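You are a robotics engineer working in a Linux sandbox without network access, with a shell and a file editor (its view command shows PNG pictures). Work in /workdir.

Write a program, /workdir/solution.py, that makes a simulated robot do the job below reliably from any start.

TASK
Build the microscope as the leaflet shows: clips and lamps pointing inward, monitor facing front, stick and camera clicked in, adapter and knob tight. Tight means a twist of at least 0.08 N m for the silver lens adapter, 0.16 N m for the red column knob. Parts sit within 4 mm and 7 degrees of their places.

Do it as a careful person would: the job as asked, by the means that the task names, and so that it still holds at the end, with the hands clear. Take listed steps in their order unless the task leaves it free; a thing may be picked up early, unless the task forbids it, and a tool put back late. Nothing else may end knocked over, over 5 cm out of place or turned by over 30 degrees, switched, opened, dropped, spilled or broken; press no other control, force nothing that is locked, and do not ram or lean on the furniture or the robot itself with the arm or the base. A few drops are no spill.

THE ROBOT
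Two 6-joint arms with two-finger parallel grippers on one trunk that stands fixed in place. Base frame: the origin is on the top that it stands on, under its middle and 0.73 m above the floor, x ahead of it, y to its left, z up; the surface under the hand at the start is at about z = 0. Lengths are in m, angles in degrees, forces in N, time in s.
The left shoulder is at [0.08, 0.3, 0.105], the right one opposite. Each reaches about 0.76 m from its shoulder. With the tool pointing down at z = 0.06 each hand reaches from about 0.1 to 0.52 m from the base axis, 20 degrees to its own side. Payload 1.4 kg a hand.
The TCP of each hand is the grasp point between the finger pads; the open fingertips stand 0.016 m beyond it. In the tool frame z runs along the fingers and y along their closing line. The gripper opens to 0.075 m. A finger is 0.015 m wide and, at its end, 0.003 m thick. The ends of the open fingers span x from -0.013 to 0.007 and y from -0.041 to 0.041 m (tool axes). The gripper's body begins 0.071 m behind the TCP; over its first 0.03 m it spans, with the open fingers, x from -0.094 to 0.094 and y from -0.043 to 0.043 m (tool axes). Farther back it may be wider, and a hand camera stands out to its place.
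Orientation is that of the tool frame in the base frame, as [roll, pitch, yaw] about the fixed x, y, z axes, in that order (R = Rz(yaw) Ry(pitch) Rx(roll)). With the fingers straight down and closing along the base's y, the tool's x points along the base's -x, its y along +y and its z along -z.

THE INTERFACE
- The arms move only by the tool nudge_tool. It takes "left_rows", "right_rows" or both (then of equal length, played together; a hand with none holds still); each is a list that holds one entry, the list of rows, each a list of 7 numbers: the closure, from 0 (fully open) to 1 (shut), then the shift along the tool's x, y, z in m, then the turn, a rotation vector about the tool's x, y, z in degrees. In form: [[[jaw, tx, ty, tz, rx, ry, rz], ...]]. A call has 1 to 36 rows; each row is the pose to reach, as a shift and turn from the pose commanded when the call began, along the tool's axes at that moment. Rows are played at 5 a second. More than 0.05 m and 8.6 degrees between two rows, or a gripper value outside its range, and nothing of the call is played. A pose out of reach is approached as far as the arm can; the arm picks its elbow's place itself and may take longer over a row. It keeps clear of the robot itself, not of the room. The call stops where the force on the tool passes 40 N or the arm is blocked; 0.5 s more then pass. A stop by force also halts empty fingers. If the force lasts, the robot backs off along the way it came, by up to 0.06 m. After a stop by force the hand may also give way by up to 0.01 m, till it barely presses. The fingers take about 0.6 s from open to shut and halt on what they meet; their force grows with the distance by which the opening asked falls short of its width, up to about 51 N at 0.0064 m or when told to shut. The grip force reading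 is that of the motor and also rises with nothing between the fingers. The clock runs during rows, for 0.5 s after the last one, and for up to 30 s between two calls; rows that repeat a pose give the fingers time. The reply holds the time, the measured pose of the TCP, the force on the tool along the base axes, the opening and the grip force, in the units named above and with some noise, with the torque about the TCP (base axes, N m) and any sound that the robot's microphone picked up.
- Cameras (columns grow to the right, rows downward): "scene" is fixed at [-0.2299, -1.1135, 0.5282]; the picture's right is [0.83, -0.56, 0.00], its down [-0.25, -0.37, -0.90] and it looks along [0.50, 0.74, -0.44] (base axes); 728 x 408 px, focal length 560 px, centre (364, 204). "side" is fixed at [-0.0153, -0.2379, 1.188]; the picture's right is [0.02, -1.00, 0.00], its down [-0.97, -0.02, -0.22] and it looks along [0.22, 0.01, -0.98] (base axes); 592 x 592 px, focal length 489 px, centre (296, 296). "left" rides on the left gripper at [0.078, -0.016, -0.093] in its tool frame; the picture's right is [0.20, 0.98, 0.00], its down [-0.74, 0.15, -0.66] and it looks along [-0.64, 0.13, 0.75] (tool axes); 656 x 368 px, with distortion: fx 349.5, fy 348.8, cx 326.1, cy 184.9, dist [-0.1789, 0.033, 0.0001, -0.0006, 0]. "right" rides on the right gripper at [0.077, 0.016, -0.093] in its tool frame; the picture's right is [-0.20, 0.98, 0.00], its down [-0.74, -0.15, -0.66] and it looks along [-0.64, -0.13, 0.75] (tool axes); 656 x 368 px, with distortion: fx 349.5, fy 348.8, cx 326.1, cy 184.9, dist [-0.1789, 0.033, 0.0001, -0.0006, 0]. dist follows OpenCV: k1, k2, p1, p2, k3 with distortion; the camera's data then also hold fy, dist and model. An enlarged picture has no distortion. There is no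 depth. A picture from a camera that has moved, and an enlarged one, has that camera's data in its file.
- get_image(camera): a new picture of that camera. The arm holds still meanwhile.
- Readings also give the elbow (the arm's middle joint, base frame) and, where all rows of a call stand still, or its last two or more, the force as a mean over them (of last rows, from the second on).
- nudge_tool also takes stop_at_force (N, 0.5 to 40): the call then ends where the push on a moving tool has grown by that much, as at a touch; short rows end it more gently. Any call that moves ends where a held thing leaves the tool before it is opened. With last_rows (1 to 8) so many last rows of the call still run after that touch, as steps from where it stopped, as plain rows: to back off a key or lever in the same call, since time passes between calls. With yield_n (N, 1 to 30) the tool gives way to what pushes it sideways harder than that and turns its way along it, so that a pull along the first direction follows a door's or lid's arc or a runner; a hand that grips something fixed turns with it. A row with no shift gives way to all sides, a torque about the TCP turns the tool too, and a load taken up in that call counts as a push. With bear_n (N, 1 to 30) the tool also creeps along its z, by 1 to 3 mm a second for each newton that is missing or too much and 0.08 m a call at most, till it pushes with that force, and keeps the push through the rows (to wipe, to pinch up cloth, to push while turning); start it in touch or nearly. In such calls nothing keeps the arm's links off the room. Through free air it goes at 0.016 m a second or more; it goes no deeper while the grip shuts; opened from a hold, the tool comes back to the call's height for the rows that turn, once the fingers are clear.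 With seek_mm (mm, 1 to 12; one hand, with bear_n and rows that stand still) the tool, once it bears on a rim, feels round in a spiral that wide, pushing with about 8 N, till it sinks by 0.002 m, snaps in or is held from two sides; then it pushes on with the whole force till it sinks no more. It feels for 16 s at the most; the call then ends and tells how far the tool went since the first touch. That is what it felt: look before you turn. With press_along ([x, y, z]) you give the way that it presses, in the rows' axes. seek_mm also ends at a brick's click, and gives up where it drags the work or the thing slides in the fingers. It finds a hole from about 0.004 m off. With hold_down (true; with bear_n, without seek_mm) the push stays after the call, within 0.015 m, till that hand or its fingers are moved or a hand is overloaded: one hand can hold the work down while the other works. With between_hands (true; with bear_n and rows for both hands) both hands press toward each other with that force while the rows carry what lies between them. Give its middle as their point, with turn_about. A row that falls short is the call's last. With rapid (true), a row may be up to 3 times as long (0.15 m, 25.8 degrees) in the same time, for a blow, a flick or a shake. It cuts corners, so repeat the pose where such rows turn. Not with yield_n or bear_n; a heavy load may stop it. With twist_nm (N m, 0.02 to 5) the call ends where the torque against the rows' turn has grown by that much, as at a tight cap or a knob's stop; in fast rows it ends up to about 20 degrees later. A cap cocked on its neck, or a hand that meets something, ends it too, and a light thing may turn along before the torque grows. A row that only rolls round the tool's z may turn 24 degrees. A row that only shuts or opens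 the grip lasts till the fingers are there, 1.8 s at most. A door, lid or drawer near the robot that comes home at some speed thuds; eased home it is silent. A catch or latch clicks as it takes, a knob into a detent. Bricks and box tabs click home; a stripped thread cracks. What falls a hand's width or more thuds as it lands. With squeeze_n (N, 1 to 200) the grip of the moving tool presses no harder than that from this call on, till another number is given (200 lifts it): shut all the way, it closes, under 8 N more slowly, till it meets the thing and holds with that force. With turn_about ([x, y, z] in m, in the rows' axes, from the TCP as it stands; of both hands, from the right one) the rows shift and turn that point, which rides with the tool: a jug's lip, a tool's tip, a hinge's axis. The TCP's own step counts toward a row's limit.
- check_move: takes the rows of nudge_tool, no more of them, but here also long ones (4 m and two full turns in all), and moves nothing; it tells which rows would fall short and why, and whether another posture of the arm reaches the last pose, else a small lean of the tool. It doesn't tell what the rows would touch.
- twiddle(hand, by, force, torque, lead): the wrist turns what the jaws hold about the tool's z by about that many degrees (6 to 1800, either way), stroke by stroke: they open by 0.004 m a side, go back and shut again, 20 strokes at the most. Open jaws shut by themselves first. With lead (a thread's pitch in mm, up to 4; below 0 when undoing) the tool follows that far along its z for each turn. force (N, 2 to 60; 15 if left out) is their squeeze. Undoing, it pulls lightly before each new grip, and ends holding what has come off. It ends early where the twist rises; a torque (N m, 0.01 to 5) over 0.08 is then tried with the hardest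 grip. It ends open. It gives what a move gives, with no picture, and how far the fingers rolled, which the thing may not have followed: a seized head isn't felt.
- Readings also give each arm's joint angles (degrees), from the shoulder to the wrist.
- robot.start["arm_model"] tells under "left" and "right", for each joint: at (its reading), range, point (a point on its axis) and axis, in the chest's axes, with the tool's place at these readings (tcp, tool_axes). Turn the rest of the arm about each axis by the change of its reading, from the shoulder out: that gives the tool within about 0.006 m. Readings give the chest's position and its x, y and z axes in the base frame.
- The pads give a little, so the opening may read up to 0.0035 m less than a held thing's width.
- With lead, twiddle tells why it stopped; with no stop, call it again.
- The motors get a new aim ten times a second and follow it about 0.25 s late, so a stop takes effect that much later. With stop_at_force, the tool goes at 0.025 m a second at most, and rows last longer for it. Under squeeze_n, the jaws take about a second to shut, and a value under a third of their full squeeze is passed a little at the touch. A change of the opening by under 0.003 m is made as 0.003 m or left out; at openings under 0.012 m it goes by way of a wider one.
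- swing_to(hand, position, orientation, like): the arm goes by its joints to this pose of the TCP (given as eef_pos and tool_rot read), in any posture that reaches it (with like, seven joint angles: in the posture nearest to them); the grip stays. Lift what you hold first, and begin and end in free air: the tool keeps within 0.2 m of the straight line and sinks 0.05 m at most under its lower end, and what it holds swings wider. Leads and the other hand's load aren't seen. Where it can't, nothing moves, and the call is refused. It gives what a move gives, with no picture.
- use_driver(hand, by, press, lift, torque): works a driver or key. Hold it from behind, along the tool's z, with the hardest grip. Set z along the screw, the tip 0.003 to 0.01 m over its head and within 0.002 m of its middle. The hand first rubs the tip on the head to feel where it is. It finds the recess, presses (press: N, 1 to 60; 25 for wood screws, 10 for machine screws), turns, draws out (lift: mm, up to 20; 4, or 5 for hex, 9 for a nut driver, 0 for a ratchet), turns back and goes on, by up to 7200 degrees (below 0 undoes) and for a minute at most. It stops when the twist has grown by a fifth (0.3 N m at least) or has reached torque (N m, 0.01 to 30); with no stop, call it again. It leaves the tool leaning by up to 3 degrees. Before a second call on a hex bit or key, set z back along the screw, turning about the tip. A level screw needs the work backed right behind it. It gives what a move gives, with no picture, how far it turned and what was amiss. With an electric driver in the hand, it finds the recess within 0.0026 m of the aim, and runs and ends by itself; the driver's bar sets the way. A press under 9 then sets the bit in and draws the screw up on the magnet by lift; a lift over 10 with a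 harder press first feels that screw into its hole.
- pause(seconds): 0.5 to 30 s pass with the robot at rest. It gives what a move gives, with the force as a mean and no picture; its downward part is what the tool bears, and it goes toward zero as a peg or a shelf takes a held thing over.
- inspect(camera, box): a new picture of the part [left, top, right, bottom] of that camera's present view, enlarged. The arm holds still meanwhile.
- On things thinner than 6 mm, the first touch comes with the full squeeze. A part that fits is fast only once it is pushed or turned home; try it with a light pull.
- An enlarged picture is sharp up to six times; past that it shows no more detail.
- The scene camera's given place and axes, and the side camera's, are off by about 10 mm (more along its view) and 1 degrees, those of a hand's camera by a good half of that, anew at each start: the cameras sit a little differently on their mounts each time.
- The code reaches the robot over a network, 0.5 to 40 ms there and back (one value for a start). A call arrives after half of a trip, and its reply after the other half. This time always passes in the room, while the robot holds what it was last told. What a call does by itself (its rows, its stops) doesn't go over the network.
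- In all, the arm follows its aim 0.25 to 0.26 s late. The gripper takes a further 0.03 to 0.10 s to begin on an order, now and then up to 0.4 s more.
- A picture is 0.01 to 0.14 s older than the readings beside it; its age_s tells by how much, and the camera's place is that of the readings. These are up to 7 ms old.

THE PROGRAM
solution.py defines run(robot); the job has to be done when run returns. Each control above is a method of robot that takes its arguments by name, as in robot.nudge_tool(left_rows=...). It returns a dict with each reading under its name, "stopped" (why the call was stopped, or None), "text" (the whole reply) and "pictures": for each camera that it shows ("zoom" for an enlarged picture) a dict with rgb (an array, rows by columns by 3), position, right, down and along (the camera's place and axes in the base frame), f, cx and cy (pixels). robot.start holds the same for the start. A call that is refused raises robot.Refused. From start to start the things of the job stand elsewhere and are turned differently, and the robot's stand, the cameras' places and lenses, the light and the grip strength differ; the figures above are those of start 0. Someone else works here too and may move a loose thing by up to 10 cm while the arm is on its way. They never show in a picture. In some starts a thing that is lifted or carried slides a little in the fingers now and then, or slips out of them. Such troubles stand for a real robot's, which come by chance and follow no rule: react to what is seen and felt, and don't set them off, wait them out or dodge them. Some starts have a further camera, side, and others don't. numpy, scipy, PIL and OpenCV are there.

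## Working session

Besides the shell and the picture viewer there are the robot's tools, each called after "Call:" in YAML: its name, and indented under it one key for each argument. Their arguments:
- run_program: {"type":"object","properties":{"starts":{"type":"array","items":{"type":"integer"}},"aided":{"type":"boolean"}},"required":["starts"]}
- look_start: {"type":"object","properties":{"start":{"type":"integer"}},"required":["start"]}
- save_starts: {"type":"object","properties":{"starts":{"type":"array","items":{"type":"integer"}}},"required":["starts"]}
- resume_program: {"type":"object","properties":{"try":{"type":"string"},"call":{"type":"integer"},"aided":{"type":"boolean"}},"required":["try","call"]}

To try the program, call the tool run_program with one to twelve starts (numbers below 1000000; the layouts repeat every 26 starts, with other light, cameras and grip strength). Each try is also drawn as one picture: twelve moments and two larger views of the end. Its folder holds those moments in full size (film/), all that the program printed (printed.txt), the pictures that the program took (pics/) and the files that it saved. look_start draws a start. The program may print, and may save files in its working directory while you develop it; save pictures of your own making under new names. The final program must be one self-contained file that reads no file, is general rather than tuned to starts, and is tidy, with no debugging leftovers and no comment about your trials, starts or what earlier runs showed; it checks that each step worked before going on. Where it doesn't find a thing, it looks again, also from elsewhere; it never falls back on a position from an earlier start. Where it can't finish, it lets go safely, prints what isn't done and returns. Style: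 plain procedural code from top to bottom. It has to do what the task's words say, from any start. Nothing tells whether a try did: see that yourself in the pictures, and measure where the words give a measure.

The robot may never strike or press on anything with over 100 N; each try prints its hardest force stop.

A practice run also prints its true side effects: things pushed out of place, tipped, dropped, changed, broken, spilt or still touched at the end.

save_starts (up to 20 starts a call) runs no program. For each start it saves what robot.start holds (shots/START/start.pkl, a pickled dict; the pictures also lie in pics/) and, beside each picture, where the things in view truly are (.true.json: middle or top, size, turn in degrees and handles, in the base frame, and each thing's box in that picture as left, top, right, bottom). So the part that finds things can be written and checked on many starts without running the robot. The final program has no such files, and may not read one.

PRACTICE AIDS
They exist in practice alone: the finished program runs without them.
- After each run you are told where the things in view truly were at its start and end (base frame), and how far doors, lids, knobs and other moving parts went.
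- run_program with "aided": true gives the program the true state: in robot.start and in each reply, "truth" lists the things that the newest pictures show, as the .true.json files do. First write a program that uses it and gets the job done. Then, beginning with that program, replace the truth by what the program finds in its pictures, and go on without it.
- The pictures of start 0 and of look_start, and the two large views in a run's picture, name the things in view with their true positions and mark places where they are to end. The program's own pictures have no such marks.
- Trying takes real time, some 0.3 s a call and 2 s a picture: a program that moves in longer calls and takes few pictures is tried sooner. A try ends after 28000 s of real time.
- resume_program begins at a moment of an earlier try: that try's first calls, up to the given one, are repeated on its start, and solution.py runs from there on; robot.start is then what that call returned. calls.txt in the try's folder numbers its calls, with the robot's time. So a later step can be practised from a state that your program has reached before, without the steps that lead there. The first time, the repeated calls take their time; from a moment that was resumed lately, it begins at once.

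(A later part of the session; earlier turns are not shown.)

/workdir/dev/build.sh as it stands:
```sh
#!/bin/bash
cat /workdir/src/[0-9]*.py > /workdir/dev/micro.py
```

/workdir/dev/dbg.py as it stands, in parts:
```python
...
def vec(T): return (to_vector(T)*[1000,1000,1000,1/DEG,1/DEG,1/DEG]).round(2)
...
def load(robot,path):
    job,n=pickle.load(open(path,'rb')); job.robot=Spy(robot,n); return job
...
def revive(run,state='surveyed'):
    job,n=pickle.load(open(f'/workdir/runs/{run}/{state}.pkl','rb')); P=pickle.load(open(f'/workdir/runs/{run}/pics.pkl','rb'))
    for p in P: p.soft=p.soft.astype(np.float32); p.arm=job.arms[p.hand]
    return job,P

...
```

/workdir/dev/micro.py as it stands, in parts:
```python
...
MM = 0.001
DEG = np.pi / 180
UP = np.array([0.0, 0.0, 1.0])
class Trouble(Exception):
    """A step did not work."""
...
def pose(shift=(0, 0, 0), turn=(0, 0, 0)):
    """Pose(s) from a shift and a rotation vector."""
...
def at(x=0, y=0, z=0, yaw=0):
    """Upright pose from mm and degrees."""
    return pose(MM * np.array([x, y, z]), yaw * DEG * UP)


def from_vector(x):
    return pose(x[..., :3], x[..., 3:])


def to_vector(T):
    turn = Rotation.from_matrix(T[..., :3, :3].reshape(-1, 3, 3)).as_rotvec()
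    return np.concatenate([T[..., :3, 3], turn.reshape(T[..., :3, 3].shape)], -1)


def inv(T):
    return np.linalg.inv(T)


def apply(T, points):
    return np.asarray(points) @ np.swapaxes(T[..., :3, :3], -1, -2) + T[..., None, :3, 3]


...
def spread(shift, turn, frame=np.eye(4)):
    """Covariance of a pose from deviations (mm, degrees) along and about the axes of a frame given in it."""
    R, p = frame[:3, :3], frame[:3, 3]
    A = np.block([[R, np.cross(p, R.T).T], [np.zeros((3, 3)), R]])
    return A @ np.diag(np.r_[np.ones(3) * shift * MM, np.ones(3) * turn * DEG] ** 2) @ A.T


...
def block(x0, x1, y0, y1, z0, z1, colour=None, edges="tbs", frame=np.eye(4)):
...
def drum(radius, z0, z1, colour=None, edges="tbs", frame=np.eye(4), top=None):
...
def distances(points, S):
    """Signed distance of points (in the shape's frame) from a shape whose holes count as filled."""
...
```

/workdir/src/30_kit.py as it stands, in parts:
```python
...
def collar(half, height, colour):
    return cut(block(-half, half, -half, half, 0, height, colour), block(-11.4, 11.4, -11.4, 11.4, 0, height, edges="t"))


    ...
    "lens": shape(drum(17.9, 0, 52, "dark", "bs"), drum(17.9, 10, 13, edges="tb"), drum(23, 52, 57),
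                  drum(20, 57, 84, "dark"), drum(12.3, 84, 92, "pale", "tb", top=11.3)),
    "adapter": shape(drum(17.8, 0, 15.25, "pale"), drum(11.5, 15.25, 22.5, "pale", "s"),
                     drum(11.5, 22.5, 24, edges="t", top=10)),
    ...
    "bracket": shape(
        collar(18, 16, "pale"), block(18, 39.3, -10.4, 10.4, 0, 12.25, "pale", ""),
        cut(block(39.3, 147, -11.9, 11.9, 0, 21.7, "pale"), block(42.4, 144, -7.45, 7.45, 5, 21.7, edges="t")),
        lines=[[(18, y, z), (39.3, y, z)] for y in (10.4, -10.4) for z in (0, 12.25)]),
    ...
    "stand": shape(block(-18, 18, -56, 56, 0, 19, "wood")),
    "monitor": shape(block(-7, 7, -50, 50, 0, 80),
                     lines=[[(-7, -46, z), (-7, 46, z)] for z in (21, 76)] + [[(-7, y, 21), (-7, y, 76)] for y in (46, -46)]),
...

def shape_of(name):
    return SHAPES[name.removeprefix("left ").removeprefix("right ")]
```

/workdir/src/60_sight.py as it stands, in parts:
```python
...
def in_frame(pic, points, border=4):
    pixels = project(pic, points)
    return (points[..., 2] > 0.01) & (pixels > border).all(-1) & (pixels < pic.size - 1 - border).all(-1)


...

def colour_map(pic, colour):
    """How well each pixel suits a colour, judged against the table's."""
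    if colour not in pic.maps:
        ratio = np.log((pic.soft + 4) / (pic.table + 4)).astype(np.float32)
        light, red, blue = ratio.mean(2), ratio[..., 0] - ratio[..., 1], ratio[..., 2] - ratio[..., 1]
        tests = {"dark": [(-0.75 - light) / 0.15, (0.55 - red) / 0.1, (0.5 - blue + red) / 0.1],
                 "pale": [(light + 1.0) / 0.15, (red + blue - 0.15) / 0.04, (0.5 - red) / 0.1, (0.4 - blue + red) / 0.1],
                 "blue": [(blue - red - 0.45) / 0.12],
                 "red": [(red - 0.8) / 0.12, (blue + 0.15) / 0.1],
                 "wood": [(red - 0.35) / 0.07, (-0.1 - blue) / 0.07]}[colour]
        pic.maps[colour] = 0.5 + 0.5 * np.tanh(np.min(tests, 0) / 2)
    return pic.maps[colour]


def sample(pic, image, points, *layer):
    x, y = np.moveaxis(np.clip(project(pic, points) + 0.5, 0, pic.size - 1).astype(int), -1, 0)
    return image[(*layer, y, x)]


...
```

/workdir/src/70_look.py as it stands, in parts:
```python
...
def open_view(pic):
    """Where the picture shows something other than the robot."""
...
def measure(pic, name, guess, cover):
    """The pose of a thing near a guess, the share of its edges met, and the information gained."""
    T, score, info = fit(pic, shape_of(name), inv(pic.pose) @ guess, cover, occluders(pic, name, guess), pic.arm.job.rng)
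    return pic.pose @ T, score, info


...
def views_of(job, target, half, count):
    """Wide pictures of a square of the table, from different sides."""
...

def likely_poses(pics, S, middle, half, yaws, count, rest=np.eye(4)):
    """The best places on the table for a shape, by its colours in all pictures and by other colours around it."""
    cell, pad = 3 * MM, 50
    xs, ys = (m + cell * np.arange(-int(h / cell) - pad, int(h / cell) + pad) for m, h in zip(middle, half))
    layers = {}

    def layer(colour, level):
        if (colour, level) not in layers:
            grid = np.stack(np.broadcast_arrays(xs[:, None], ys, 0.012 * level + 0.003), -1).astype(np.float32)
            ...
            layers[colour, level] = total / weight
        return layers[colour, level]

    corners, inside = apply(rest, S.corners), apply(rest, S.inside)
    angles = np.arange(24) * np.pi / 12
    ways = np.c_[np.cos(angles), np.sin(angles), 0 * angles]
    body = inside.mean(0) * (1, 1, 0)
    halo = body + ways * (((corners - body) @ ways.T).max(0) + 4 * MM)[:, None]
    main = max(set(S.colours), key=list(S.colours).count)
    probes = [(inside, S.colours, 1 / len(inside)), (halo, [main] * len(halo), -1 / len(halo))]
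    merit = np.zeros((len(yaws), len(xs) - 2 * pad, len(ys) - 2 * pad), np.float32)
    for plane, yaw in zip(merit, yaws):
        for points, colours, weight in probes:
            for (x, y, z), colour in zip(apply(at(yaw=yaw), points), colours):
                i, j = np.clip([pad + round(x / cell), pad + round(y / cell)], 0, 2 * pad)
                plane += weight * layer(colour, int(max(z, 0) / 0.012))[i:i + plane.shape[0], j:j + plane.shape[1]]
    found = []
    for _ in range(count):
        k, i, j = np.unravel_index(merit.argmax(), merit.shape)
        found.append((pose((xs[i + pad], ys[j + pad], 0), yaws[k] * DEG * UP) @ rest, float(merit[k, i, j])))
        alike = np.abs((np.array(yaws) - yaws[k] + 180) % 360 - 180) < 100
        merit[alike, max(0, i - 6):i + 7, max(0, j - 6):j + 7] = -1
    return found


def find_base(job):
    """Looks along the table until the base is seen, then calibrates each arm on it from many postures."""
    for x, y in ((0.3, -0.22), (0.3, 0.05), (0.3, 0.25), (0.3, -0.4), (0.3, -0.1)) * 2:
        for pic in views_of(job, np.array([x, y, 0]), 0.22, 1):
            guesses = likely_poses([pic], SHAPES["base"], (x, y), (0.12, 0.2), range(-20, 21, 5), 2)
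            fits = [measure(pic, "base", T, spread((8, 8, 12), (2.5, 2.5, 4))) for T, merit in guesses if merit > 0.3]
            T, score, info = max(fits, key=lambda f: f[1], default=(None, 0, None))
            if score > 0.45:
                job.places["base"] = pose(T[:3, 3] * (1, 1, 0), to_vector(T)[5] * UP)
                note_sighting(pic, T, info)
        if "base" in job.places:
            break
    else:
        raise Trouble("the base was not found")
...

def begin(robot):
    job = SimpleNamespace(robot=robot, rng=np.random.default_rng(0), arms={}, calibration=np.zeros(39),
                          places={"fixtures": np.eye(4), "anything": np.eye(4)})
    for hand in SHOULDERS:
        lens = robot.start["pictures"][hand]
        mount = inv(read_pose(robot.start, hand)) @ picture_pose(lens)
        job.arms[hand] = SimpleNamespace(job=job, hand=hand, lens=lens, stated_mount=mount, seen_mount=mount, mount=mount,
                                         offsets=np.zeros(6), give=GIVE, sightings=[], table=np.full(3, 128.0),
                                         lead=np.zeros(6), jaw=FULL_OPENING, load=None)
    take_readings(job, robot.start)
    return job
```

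View /workdir/tmp/a.png

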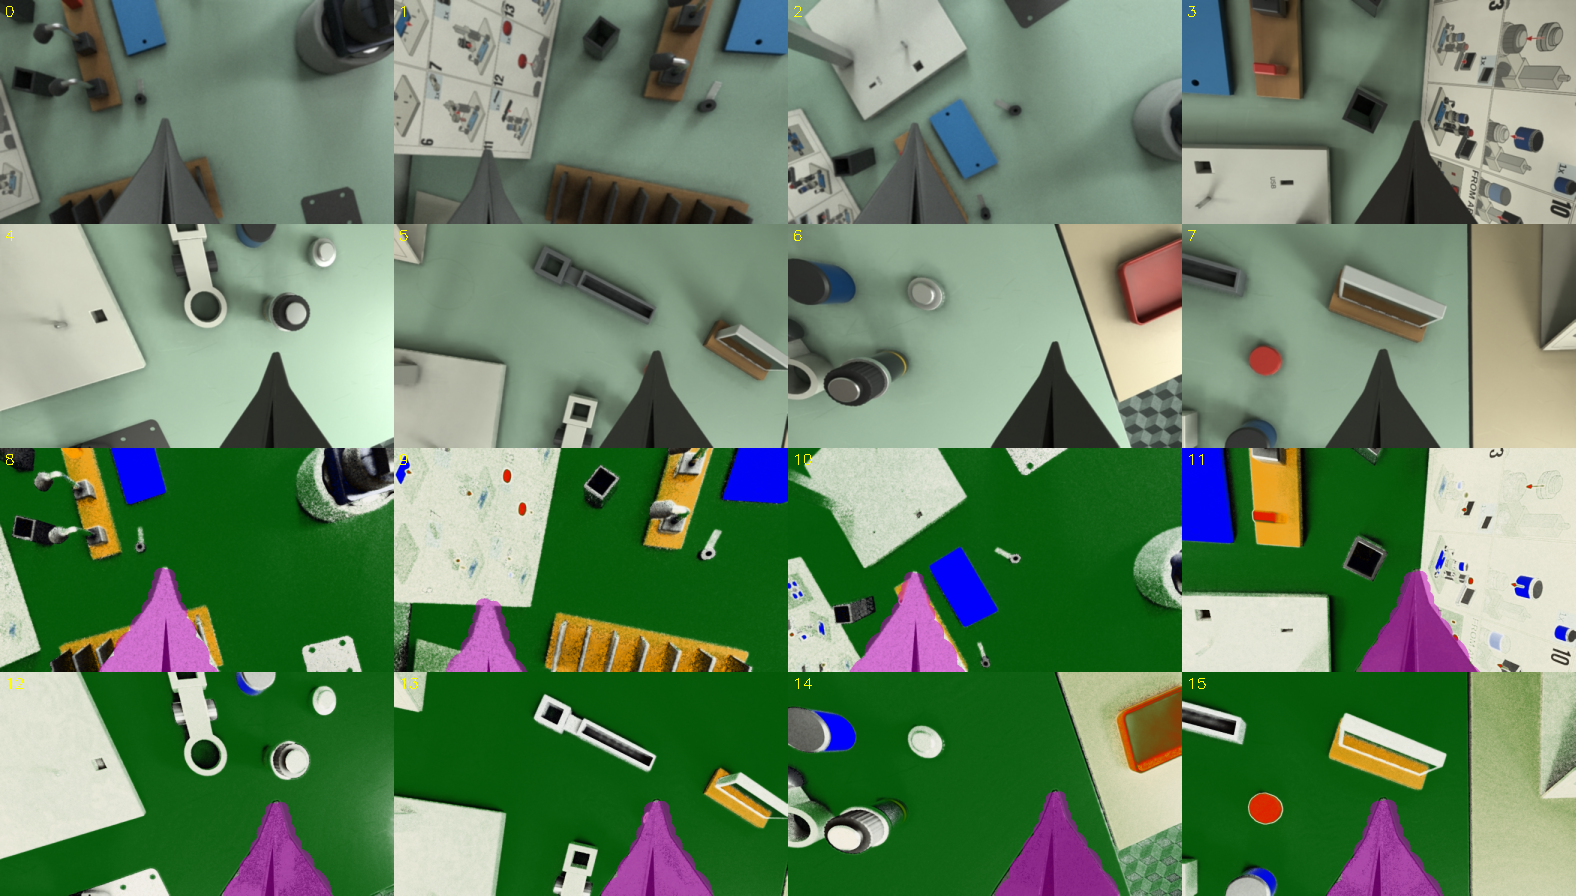

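```bash
cd /workdir/src && python3 - <<'E'
s=open('60_sight.py').read()
a=s.index("def colour_map"); b=s.index("def sample")
s=s[:a]+'''def colour_map(pic, colour):
    """How well each pixel suits a colour, judged against the table's. Anything but table earns half marks."""
    if colour not in pic.maps:
        ratio = np.log((pic.soft + 4) / (pic.table + 4)).astype(np.float32)
        light, red, blue = ratio.mean(2), ratio[..., 0] - ratio[..., 1], ratio[..., 2] - ratio[..., 1]
        table = np.hypot(red, blue) < 0.07
        light -= np.median(light[table]) if table.mean() > 0.05 else 0
        thing = np.max([(red + blue - 0.14) / 0.035, (np.abs(red - blue) - 0.3) / 0.06, (-1.2 - light) / 0.15], 0)
        grey = [thing, (0.5 - red) / 0.1, (0.45 - np.abs(blue - red)) / 0.1]
        tests = {"any": [thing], "grey": grey, "dark": grey + [(-0.3 - light) / 0.15], "pale": grey + [(light + 0.45) / 0.15],
                 "blue": [(blue - red - 0.45) / 0.12], "red": [(red - 0.75) / 0.12, (blue + 0.15) / 0.1],
                 "wood": [(red - 0.35) / 0.07, (-0.1 - blue) / 0.07]}[colour]
        pic.maps[colour] = 0.5 + 0.25 * (np.tanh(thing / 2) + np.tanh(np.min(tests, 0) / 2))
    return pic.maps[colour]


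'''+s[b:]
open('60_sight.py','w').write(s)
s=open('30_kit.py').read()
s=s.replace('collar(18, 16, "pale"), block(18, 39.3, -10.4, 10.4, 0, 12.25, "pale", "")','collar(18, 16, "grey"), block(18, 39.3, -10.4, 10.4, 0, 12.25, "grey", "")').replace('0, 21.7, "pale")','0, 21.7, "grey")')
s=s.replace('block(-7, 7, -50, 50, 0, 80)','block(-7, 7, -50, 50, 0, 80, "any")').replace('drum(12.3, 84, 92, "pale"','drum(12.3, 84, 92, "grey"').replace('drum(17.8, 0, 15.25, "pale"), drum(11.5, 15.25, 22.5, "pale", "s")','drum(17.8, 0, 15.25, "grey"), drum(11.5, 15.25, 22.5, "pale", "s")')
s=s.replace('''

def shape_of''','''

# What stands in the wooden holders, and where.
CONTENTS = {"holder": {"stick": at(0, -60, 18), "right lamp": at(0, 0, 18), "left lamp": at(0, 60, 18)},
            "stand": {"monitor": at(z=5)}}
# The loose things, the plainest first, each with the turn after which it looks the same (0 for round ones).
LOOSE = {"holder": 180, "stand": 180, "plate": 180, "knob": 0, "focus arm": 360, "bracket": 360, "camera": 0, "lens": 0,
         "long sleeve": 90, "short sleeve": 90, "adapter": 0, "left clip": 360, "right clip": 360}


def shape_of''')
open('30_kit.py','w').write(s)
s=open('70_look.py').read()
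s=s.replace("def likely_poses(pics, S, middle, half, yaws, count, rest=np.eye(4)):","def likely_poses(pics, S, middle, half, yaws, rest=np.eye(4)):")
s=s.replace('''    main = max(set(S.colours), key=list(S.colours).count)
''','').replace("[main] * len(halo)",'["any"] * len(halo)')
s=s.replace('''    found = []
    for _ in range(count):
        k, i, j = np.unravel_index(merit.argmax(), merit.shape)
        found.append((pose((xs[i + pad], ys[j + pad], 0), yaws[k] * DEG * UP) @ rest, float(merit[k, i, j])))
''','''    found = []
    while len(found) < 40 and merit.max() > 0.15:
        k, i, j = np.unravel_index(merit.argmax(), merit.shape)
        found.append((pose((xs[i + pad], ys[j + pad], 0), yaws[k] * DEG * UP) @ rest, float(merit[k, i, j])))
''')
s=s.replace("range(-20, 21, 5), 2)","range(-20, 21, 5))[:2]").replace(" for T, merit in guesses if merit > 0.3]"," for T, _ in guesses]")
s=s.replace('''def begin(robot):''','''def overlaps(job, name, T):
    """Whether a thing at T would stand in something that is known."""
    inside = apply(T, shape_of(name).inside)
    return any(distances(apply(inv(place), inside), shape_of(other)).min() < -3 * MM for other, place in job.places.items()
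               if other not in (name, "loose parts", "surroundings", *CONTENTS.get(name, ())))


def confirm(pics, name, guess):
    """Fits a thing in the three pictures that show it best; gives its mean pose and the mean share of edges met."""
    S = shape_of(name)
    shown = []
    for pic in pics:
        points = apply(inv(pic.pose) @ guess, S.corners)
        share = np.mean(in_frame(pic, points) * sample(pic, open_view(pic), points))
        shown.append(share ** 4 * pic.f / abs(points[:, 2].mean()) if share > 0.6 else 0)
    fits = [measure(pics[i], name, guess, spread((3, 3, 2), (0.7, 0.7, 6))) for i in np.argsort(shown)[-3:] if shown[i]]
    if not fits:
        return guess, 0.0
    scores = np.array([score for _, score, _ in fits]) + 1e-3
    change = np.average([to_vector(inv(guess) @ T) for T, _, _ in fits], 0, scores ** 4)
    return guess @ from_vector(change), scores.mean()


def spot(job, pics, name, middle, half):
    """Looks for a loose thing in pictures of a part of the table, and notes its place. Tells whether it was found."""
    turn = LOOSE[name]
    yaws = to_vector(job.places["base"])[5] / DEG + (np.arange(-turn / 2, turn / 2, 7.5) if turn else np.zeros(1))
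    guesses = [(T, merit) for T, merit in likely_poses(pics, shape_of(name), middle, half, yaws) if not overlaps(job, name, T)]
    fits = [(*confirm(pics, name, T), merit) for T, merit in guesses[:5] if merit > guesses[0][1] - 0.25]
    T, score, merit = max(fits, key=lambda f: f[1] + 0.5 * f[2], default=(None, 0, 0))
    job.note = [(round(f[1], 2), round(f[2], 2)) for f in fits]
    if score < 0.3:
        return False
    job.places[name] = T
    for part, place in CONTENTS.get(name, {}).items():
        if part not in job.fitted:
            job.places[part] = T @ place
    return True


def survey(job):
    """Finds all loose things on the table round the base."""
    base, pics = job.places["base"], []
    for shift in (0, 0.04, -0.04):
        for y, x in ((0.34, -0.07), (0.34, 0.16), (0.15, 0.16), (0.15, -0.07), (-0.22, -0.07), (-0.22, 0.16),
                     (-0.44, 0.16), (-0.44, -0.07)):
            pics += views_of(job, apply(base, [(x + shift, y + shift, 0)])[0], 0.135, 2)
        for name in LOOSE:
            if name not in job.places:
                spot(job, pics, name, base[:2, 3] + (0.04, -0.06), (0.28, 0.5))
        if all(name in job.places for name in LOOSE):
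            del job.places["loose parts"]
            return
    raise Trouble("not found: " + ", ".join(name for name in LOOSE if name not in job.places))


def begin(robot):''')
s=s.replace("calibration=np.zeros(39),","calibration=np.zeros(39), fitted=[],")
open('70_look.py','w').write(s)
E
cd ../dev; ./build.sh
cat >> dbg.py <<'E'
TRUE={'plate':('blue stage plate',0,(0,0,-5)),'clip':('stage clip',0,(-11.4,0,-7)),'long sleeve':('long column sleeve',0,(0,0,-39)),'short sleeve':('short column sleeve',0,(0,0,-23)),
 'focus arm':('focus arm',90,(49.7,0,-14)),'bracket':('grey monitor bracket',0,(-64.5,0,-11)),'lamp':('spot lamp',0,(-10.5,0,-33)),'stick':('red memory stick',90,(0,0,-13)),
 'lens':('zoom lens',0,(0,0,-46)),'adapter':('silver lens adapter',0,(0,0,-12)),'camera':('blue camera',0,(0,0,-21)),'knob':('red column knob',0,(0,0,-9)),'monitor':('small monitor',90,(0,0,-40))}
def true_pose(truth,name,near):
    k=name.removeprefix('left ').removeprefix('right ')
    if k not in TRUE or not truth: return None
    n,dy,off=TRUE[k]; c=[pose(t['centre'],(t['yaw']+dy)*DEG*UP)@at(*off) for t in truth if t['name']==n]
    return min(c,key=lambda T:np.linalg.norm(T[:3,3]-near[:3,3]),default=None)
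def versus(truth,name,T):
    W=true_pose(truth,name,T)
    if W is None: return ''
    k=name.removeprefix('left ').removeprefix('right '); sym=dict(plate=180,stick=180).get(k,LOOSE.get(name,360)); d=vec(pose(T[:3,3]-W[:3,3])@pose(turn=to_vector(T@inv(W))[3:]))
    yaw=(np.degrees(np.arctan2(T[1,0],T[0,0])-np.arctan2(W[1,0],W[0,0]))+sym/2)%sym-sym/2 if sym else 0
    return f'err={d[:3].round(1)} tilt={np.degrees(T[:2,2]).round(1)} yaw={yaw:.1f}'
def all_truth(P):
    out={}
    for p in P:
        for t in p.truth or []: out[(t['name'],round(t['centre'][0],2),round(t['centre'][1],2))]=t
    return list(out.values())
E
cat > o5.py <<'E'
from dbg import *
import json,glob
for run in sys.argv[1:]:
    job,P=revive(run); job.fitted=[]; t=time.time(); n=pickle.load(open(f'/workdir/runs/{run}/calibrated.pkl','rb'))[1]
    pics=[p for p in P if p.n>n][:16]; s=int(run.split('start')[1])%26; truth=[]
    for f in glob.glob(f'/workdir/shots/{s}/pics/*.true.json'):
        T=json.load(open(f)); truth+=T if isinstance(T,list) else T['things']
    truth=all_truth(P)+truth
    for name in LOOSE: job.places.pop(name,None)
    for name in LOOSE:
        ok=spot(job,pics,name,job.places['base'][:2,3]+(0.04,-0.06),(0.28,0.5))
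        print(f'{name:13s}',ok,versus(truth,name,job.places[name]) if ok else '',np.array(job.note).tolist())
        for k in CONTENTS.get(name,()): print('    ',k,versus(truth,k,job.places[k]))
    print(time.time()-t)
E
python3 o5.py 011_start0 011_start18
```

```text
holder        False  [[0.26, 0.37], [0.28, 0.34], [0.21, 0.33], [0.15, 0.3], [0.19, 0.28]]Traceback (most recent call last):
  File "/workdir/dev/o5.py", line 13, in <module>
    for k in CONTENTS.get(name,()): print('    ',k,versus(truth,k,job.places[k]))
                                                                  ~~~~~~~~~~^^^
KeyError: 'stick'
```

```bash
cd /workdir; ls; ls src dev runs; wc -l src/*
```

```text
dev
pics
runs
shots
solution.py
src
start0
tmp
dev:
__pycache__
build.sh
dbg.py
fake.py
g1.py
g2.py
g3.py
g4.py
k.py
kin0.py
m1.py
micro.py
models0.py
mont.py
o1.py
o2.py
o3.py
o4.py
o5.py
sample.py
t1.py
t2.py
t3.py
t4.py
t5.py
v.py

runs:
003_start5
004_start5
005_start5
006_start5
007_start1
007_start2
007_start20
007_start21
008_start18
008_start21
009_start15
010_start15
010_start3
011_start0
011_start18

src:
10_head.py
20_shapes.py
30_kit.py
40_arm.py
50_move.py
60_sight.py
70_look.py
   72 src/10_head.py
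   76 src/20_shapes.py
   83 src/30_kit.py
  138 src/40_arm.py
  140 src/50_move.py
  166 src/60_sight.py
  316 src/70_look.py
  991 total
```

```bash
cd /workdir; cat src/10_head.py src/20_shapes.py src/30_kit.py
```

```text
"""Builds the microscope kit as its leaflet shows.

Edge models of the parts are fitted to the hand cameras' pictures. Views of the base calibrate both
arms. Each part then gets a grasp that suits both its place on the table and its seat, is lined up
over the seat by sight, and is put home by feel.

Poses are 4 x 4 matrices in the robot's base frame (metres); the kit's own measures are in mm.
"""
from types import SimpleNamespace

import cv2
import numpy as np
from scipy.optimize import least_squares
from scipy.spatial import ConvexHull
from scipy.spatial.transform import Rotation

MM = 0.001
DEG = np.pi / 180
UP = np.array([0.0, 0.0, 1.0])


class Trouble(Exception):
    """A step did not work."""


# ---------------------------------------------------------------------------------------------------
# Poses
# ---------------------------------------------------------------------------------------------------

def pose(shift=(0, 0, 0), turn=(0, 0, 0)):
    """Pose(s) from a shift and a rotation vector."""
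    shift, turn = np.broadcast_arrays(np.asarray(shift, float), np.asarray(turn, float))
    T = np.zeros(shift.shape[:-1] + (4, 4))
    T[..., :3, :3] = Rotation.from_rotvec(turn.reshape(-1, 3).copy()).as_matrix().reshape(T[..., :3, :3].shape)
    T[..., :3, 3] = shift
    T[..., 3, 3] = 1
    return T


def at(x=0, y=0, z=0, yaw=0):
    """Upright pose from mm and degrees."""
    return pose(MM * np.array([x, y, z]), yaw * DEG * UP)


def from_vector(x):
    return pose(x[..., :3], x[..., 3:])


def to_vector(T):
    turn = Rotation.from_matrix(T[..., :3, :3].reshape(-1, 3, 3)).as_rotvec()
    return np.concatenate([T[..., :3, 3], turn.reshape(T[..., :3, 3].shape)], -1)


def inv(T):
    return np.linalg.inv(T)


def apply(T, points):
    return np.asarray(points) @ np.swapaxes(T[..., :3, :3], -1, -2) + T[..., None, :3, 3]


def raised(T, height):
    return pose(np.multiply.outer(height, UP)) @ T


def spread(shift, turn, frame=np.eye(4)):
    """Covariance of a pose from deviations (mm, degrees) along and about the axes of a frame given in it."""
    R, p = frame[:3, :3], frame[:3, 3]
    A = np.block([[R, np.cross(p, R.T).T], [np.zeros((3, 3)), R]])
    return A @ np.diag(np.r_[np.ones(3) * shift * MM, np.ones(3) * turn * DEG] ** 2) @ A.T


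# ---------------------------------------------------------------------------------------------------
# Shapes: convex solids with the edges that show in a picture (t: top, b: bottom, s: sides)
# ---------------------------------------------------------------------------------------------------

def solid(corners, lines=(), rings=(), flanks=(), colour=None, bounds=None):
    return SimpleNamespace(corners=corners, lines=list(lines), rings=list(rings), flanks=list(flanks),
                           colour=colour, bounds=bounds, holes=[])


def block(x0, x1, y0, y1, z0, z1, colour=None, edges="tbs", frame=np.eye(4)):
    outline = ((x0, y0), (x1, y0), (x1, y1), (x0, y1))
    c = apply(frame, MM * np.array([(x, y, z) for z in (z0, z1) for x, y in outline]))
    pairs = {"b": [(i, (i + 1) % 4) for i in range(4)], "t": [(4 + i, 4 + (i + 1) % 4) for i in range(4)],
             "s": [(i, i + 4) for i in range(4)]}
    middle = frame @ at((x0 + x1) / 2, (y0 + y1) / 2, (z0 + z1) / 2)
    half = MM * np.abs([x1 - x0, y1 - y0, z1 - z0]) / 2
    return solid(c, [(c[i], c[j]) for e in edges for i, j in pairs[e]], colour=colour, bounds=(inv(middle), half))


def drum(radius, z0, z1, colour=None, edges="tbs", frame=np.eye(4), top=None):
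    ends = MM * np.array([(radius, z0), (top or radius, z1)])
    angles = np.arange(16) * np.pi / 8
    c = apply(frame, [(r * np.cos(a), r * np.sin(a), z) for r, z in ends for a in angles])
    rings = [(frame @ pose(z * UP), r) for e, (r, z) in zip("bt", ends) if e in edges]
    half = np.array([ends[:, 0].max(), MM * abs(z1 - z0) / 2])
    return solid(c, (), rings, [(frame, ends)] if "s" in edges else [], colour, (inv(frame @ at(z=(z0 + z1) / 2)), half))


def cut(body, *holes):
    body.holes = list(holes)
    return body


def faces(corners):
    planes = ConvexHull(corners).equations
    return planes[np.unique(planes.round(5), axis=0, return_index=True)[1]]


def shape(*solids, lines=(), step=1.5 * MM):
    """Joins solids, and samples their edges and their coloured insides."""
    every = [b for s in solids for b in [s] + s.holes]
    points, ways = [np.zeros((0, 3))], [np.zeros((0, 3))]
    for a, b in [line for s in every for line in s.lines] + [MM * np.array(line) for line in lines]:
        n = int(np.clip(np.linalg.norm(b - a) / step, 3, 50))
        points.append(np.linspace(a, b, n + 2)[1:-1])
        ways.append(np.tile((b - a) / np.linalg.norm(b - a), (n, 1)))
    for frame, radius in [ring for s in every for ring in s.rings]:
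        a = np.linspace(0, 2 * np.pi, max(20, int(2 * np.pi * radius / step)), endpoint=False)
        points.append(apply(frame, radius * np.c_[np.cos(a), np.sin(a), 0 * a]))
        ways.append(np.c_[-np.sin(a), np.cos(a), 0 * a] @ frame[:3, :3].T)
    for s in every:
        s.planes = faces(s.corners)
    corners = np.vstack([s.corners for s in solids])
    low, high = corners.min(0), corners.max(0)
    cloud = np.random.default_rng(0).uniform(low, high, (3000, 3))
    colours = np.full(len(cloud), "", "U8")
    for s in solids:
        inside = [(cloud @ b.planes[:, :3].T + b.planes[:, 3]).max(1) < 0 for b in [s] + s.holes]
        colours[inside[0] & ~np.any(inside[1:], 0)] = s.colour or ""
    keep = np.flatnonzero(colours != "")[:60]
    return SimpleNamespace(solids=solids, points=np.vstack(points), ways=np.vstack(ways), low=low, high=high,
                           flanks=[f for s in solids for f in s.flanks], corners=corners,
                           inside=cloud[keep], colours=colours[keep], step=step)


def distances(points, S):
    """Signed distance of points (in the shape's frame) from a shape whose holes count as filled."""
    nearest = np.full(len(points), np.inf)
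    for s in S.solids:
        frame, half = s.bounds
        p = np.abs(apply(frame, points))
        q = (p if len(half) == 3 else np.c_[np.hypot(p[:, 0], p[:, 1]), p[:, 2]]) - half
        nearest = np.minimum(nearest, np.linalg.norm(np.maximum(q, 0), axis=1) + np.minimum(q.max(1), 0))
    return nearest


# ---------------------------------------------------------------------------------------------------
# The kit. The base's frame lies under its middle, with x toward the column and y to the left.
# ---------------------------------------------------------------------------------------------------

DECK = 16.0                                                       # top of the base
COLUMN_X, COLUMN_TOP, STUD_TOP = 68.6, 184.0, 197.0
STAGE_X, PIN_Y, PIN_TOP, SOCKET_Y = -25.0, 45.0, 36.0, 80.0
SLOT_X, SLOT_Y = 52.0, 62.0
ACROSS = pose(turn=(-90 * DEG, 0, 0))                             # lays a drum along y
LAMP_HEAD = pose((22 * MM, 0, 68 * MM), (0, 2.24, 0))


def collar(half, height, colour):
    return cut(block(-half, half, -half, half, 0, height, colour), block(-11.4, 11.4, -11.4, 11.4, 0, height, edges="t"))


SHAPES = {
    "base": shape(
        cut(block(-94.8, 94.8, -100, 100, 0, DECK, "pale"),
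            *[block(-6.2, 6.2, -6.2, 6.2, 4, DECK, edges="t", frame=at(STAGE_X, y)) for y in (SOCKET_Y, -SOCKET_Y)],
            block(-6.4, 6.4, -2.5, 2.5, 6, DECK, edges="t", frame=at(SLOT_X, SLOT_Y))),
        block(-10.9, 10.9, -10.9, 10.9, DECK, COLUMN_TOP, edges="ts", frame=at(COLUMN_X)),
        drum(3.8, COLUMN_TOP, STUD_TOP, edges="ts", frame=at(COLUMN_X)),
        *[drum(2.4, DECK, PIN_TOP, edges="ts", frame=at(STAGE_X, y)) for y in (PIN_Y, -PIN_Y)]),
    "plate": shape(cut(block(-55, 55, -27.9, 27.9, 0, 10, "blue"),
                       *[drum(2.9, 0, 10, edges="t", frame=at(x)) for x in (PIN_Y, -PIN_Y)])),
    "clip": shape(cut(drum(7.5, 0, 14, "dark"), drum(2.85, 0, 14, edges="t")), block(6, 30, -4, 4, 0, 1.2, edges="t"),
                  step=1 * MM),
    "holder": shape(block(-20, 20, -85, 85, 0, 18, "wood")),
    "stick": shape(block(-8.9, 8.9, -4.4, 4.4, 0, 36, "red"), block(-6, 6, -2.2, 2.2, -10, 0, edges="bs"), step=1 * MM),
    "lamp": shape(block(-10.8, 10.8, -10.8, 10.8, 0, 22.7, "dark"), block(-5.8, 5.8, -5.8, 5.8, -12, 0, edges="bs"),
                  drum(3.2, 22.7, 62, edges="s"), block(-3, 18, -3, 3, 62, 78, edges=""),
                  drum(8.5, -6, 8, "dark", "ts", LAMP_HEAD)),
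    "long sleeve": shape(collar(15, 78, "dark")),
    "short sleeve": shape(collar(15, 46, "dark")),
    "focus arm": shape(
        collar(18.8, 28, "pale"), block(-73, -18.8, -12.9, 12.9, 0.5, 27.5, "pale", ""),
        cut(drum(25, 0, 28, "pale", frame=at(-93)), drum(18.3, 0, 28, edges="t", frame=at(-93))),
        *[drum(11.8, 12.9 * side, 24 * side, "dark", "ts", at(-42.7, 0, 14) @ ACROSS) for side in (1, -1)],
        lines=[[(-71, y, z), (-18.8, y, z)] for y in (12.9, -12.9) for z in (0.5, 27.5)]),
    "lens": shape(drum(17.9, 0, 52, "dark", "bs"), drum(17.9, 10, 13, edges="tb"), drum(23, 52, 57),
                  drum(20, 57, 84, "dark"), drum(12.3, 84, 92, "grey", "tb", top=11.3)),
    "adapter": shape(drum(17.8, 0, 15.25, "grey"), drum(11.5, 15.25, 22.5, "pale", "s"),
                     drum(11.5, 22.5, 24, edges="t", top=10)),
    "camera": shape(drum(21, 0, 36, "blue"), drum(21, 36, 39, edges="s"), drum(21, 39, 41, edges="t", top=19)),
    "bracket": shape(
        collar(18, 16, "grey"), block(18, 39.3, -10.4, 10.4, 0, 12.25, "grey", ""),
        cut(block(39.3, 147, -11.9, 11.9, 0, 21.7, "grey"), block(42.4, 144, -7.45, 7.45, 5, 21.7, edges="t")),
        lines=[[(18, y, z), (39.3, y, z)] for y in (10.4, -10.4) for z in (0, 12.25)]),
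    "knob": shape(drum(13, 0, 4.4, edges="b"), drum(15.7, 4.4, 14.3, "red"), drum(15.7, 14.3, 18, "red", "t", top=13.9),
                  step=1 * MM),
    "stand": shape(block(-18, 18, -56, 56, 0, 19, "wood")),
    "monitor": shape(block(-7, 7, -50, 50, 0, 80, "any"),
                     lines=[[(-7, -46, z), (-7, 46, z)] for z in (21, 76)] + [[(-7, y, 21), (-7, y, 76)] for y in (46, -46)]),
    # The leaflet, the wall and the neighbouring kits, in the base's frame.
    "surroundings": shape(block(0, 150, -60, 420, 0, 310, edges="", frame=pose((0.175, 0, 0), (0, 33 * DEG, 0))),
                          block(400, 600, -900, 900, 0, 900, edges=""), block(-120, 400, 420, 1100, 0, 110, edges=""),
                          block(175, 400, 420, 1100, 0, 260, edges=""), block(-250, 400, -1100, -600, 0, 100, edges=""),
                          block(175, 400, -1100, -600, 0, 260, edges="")),
    # Room to keep out of while the loose parts, or even the base, have not been found.
    "loose parts": shape(block(-250, 400, -650, 550, 0, 100, edges="")),
    "anything": shape(block(120, 900, -900, 900, 0, 220, edges=""), block(540, 900, -900, 900, 0, 300, edges=""),
                      block(640, 900, -900, 900, 0, 900, edges="")),
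    # The table, the robot's mast and the feet of its arms.
    "fixtures": shape(block(-900, 900, -1200, 1200, -100, 0, edges=""), drum(55, 0, 70, edges=""),
                      block(-200, 30, -35, 35, 0, 900, edges=""),
                      *[b for y in (300, -300) for b in (drum(52, 0, 140, edges="", frame=at(60, y)),
                                                         block(22, 98, y - 102, y + 102, 0, 8, edges=""))]),
}


# What stands in the wooden holders, and where.
CONTENTS = {"holder": {"stick": at(0, -60, 18), "right lamp": at(0, 0, 18), "left lamp": at(0, 60, 18)},
            "stand": {"monitor": at(z=5)}}
# The loose things, the plainest first, each with the turn after which it looks the same (0 for round ones).
LOOSE = {"holder": 180, "stand": 180, "plate": 180, "knob": 0, "focus arm": 360, "bracket": 360, "camera": 0, "lens": 0,
         "long sleeve": 90, "short sleeve": 90, "adapter": 0, "left clip": 360, "right clip": 360}


def shape_of(name):
    return SHAPES[name.removeprefix("left ").removeprefix("right ")]
```

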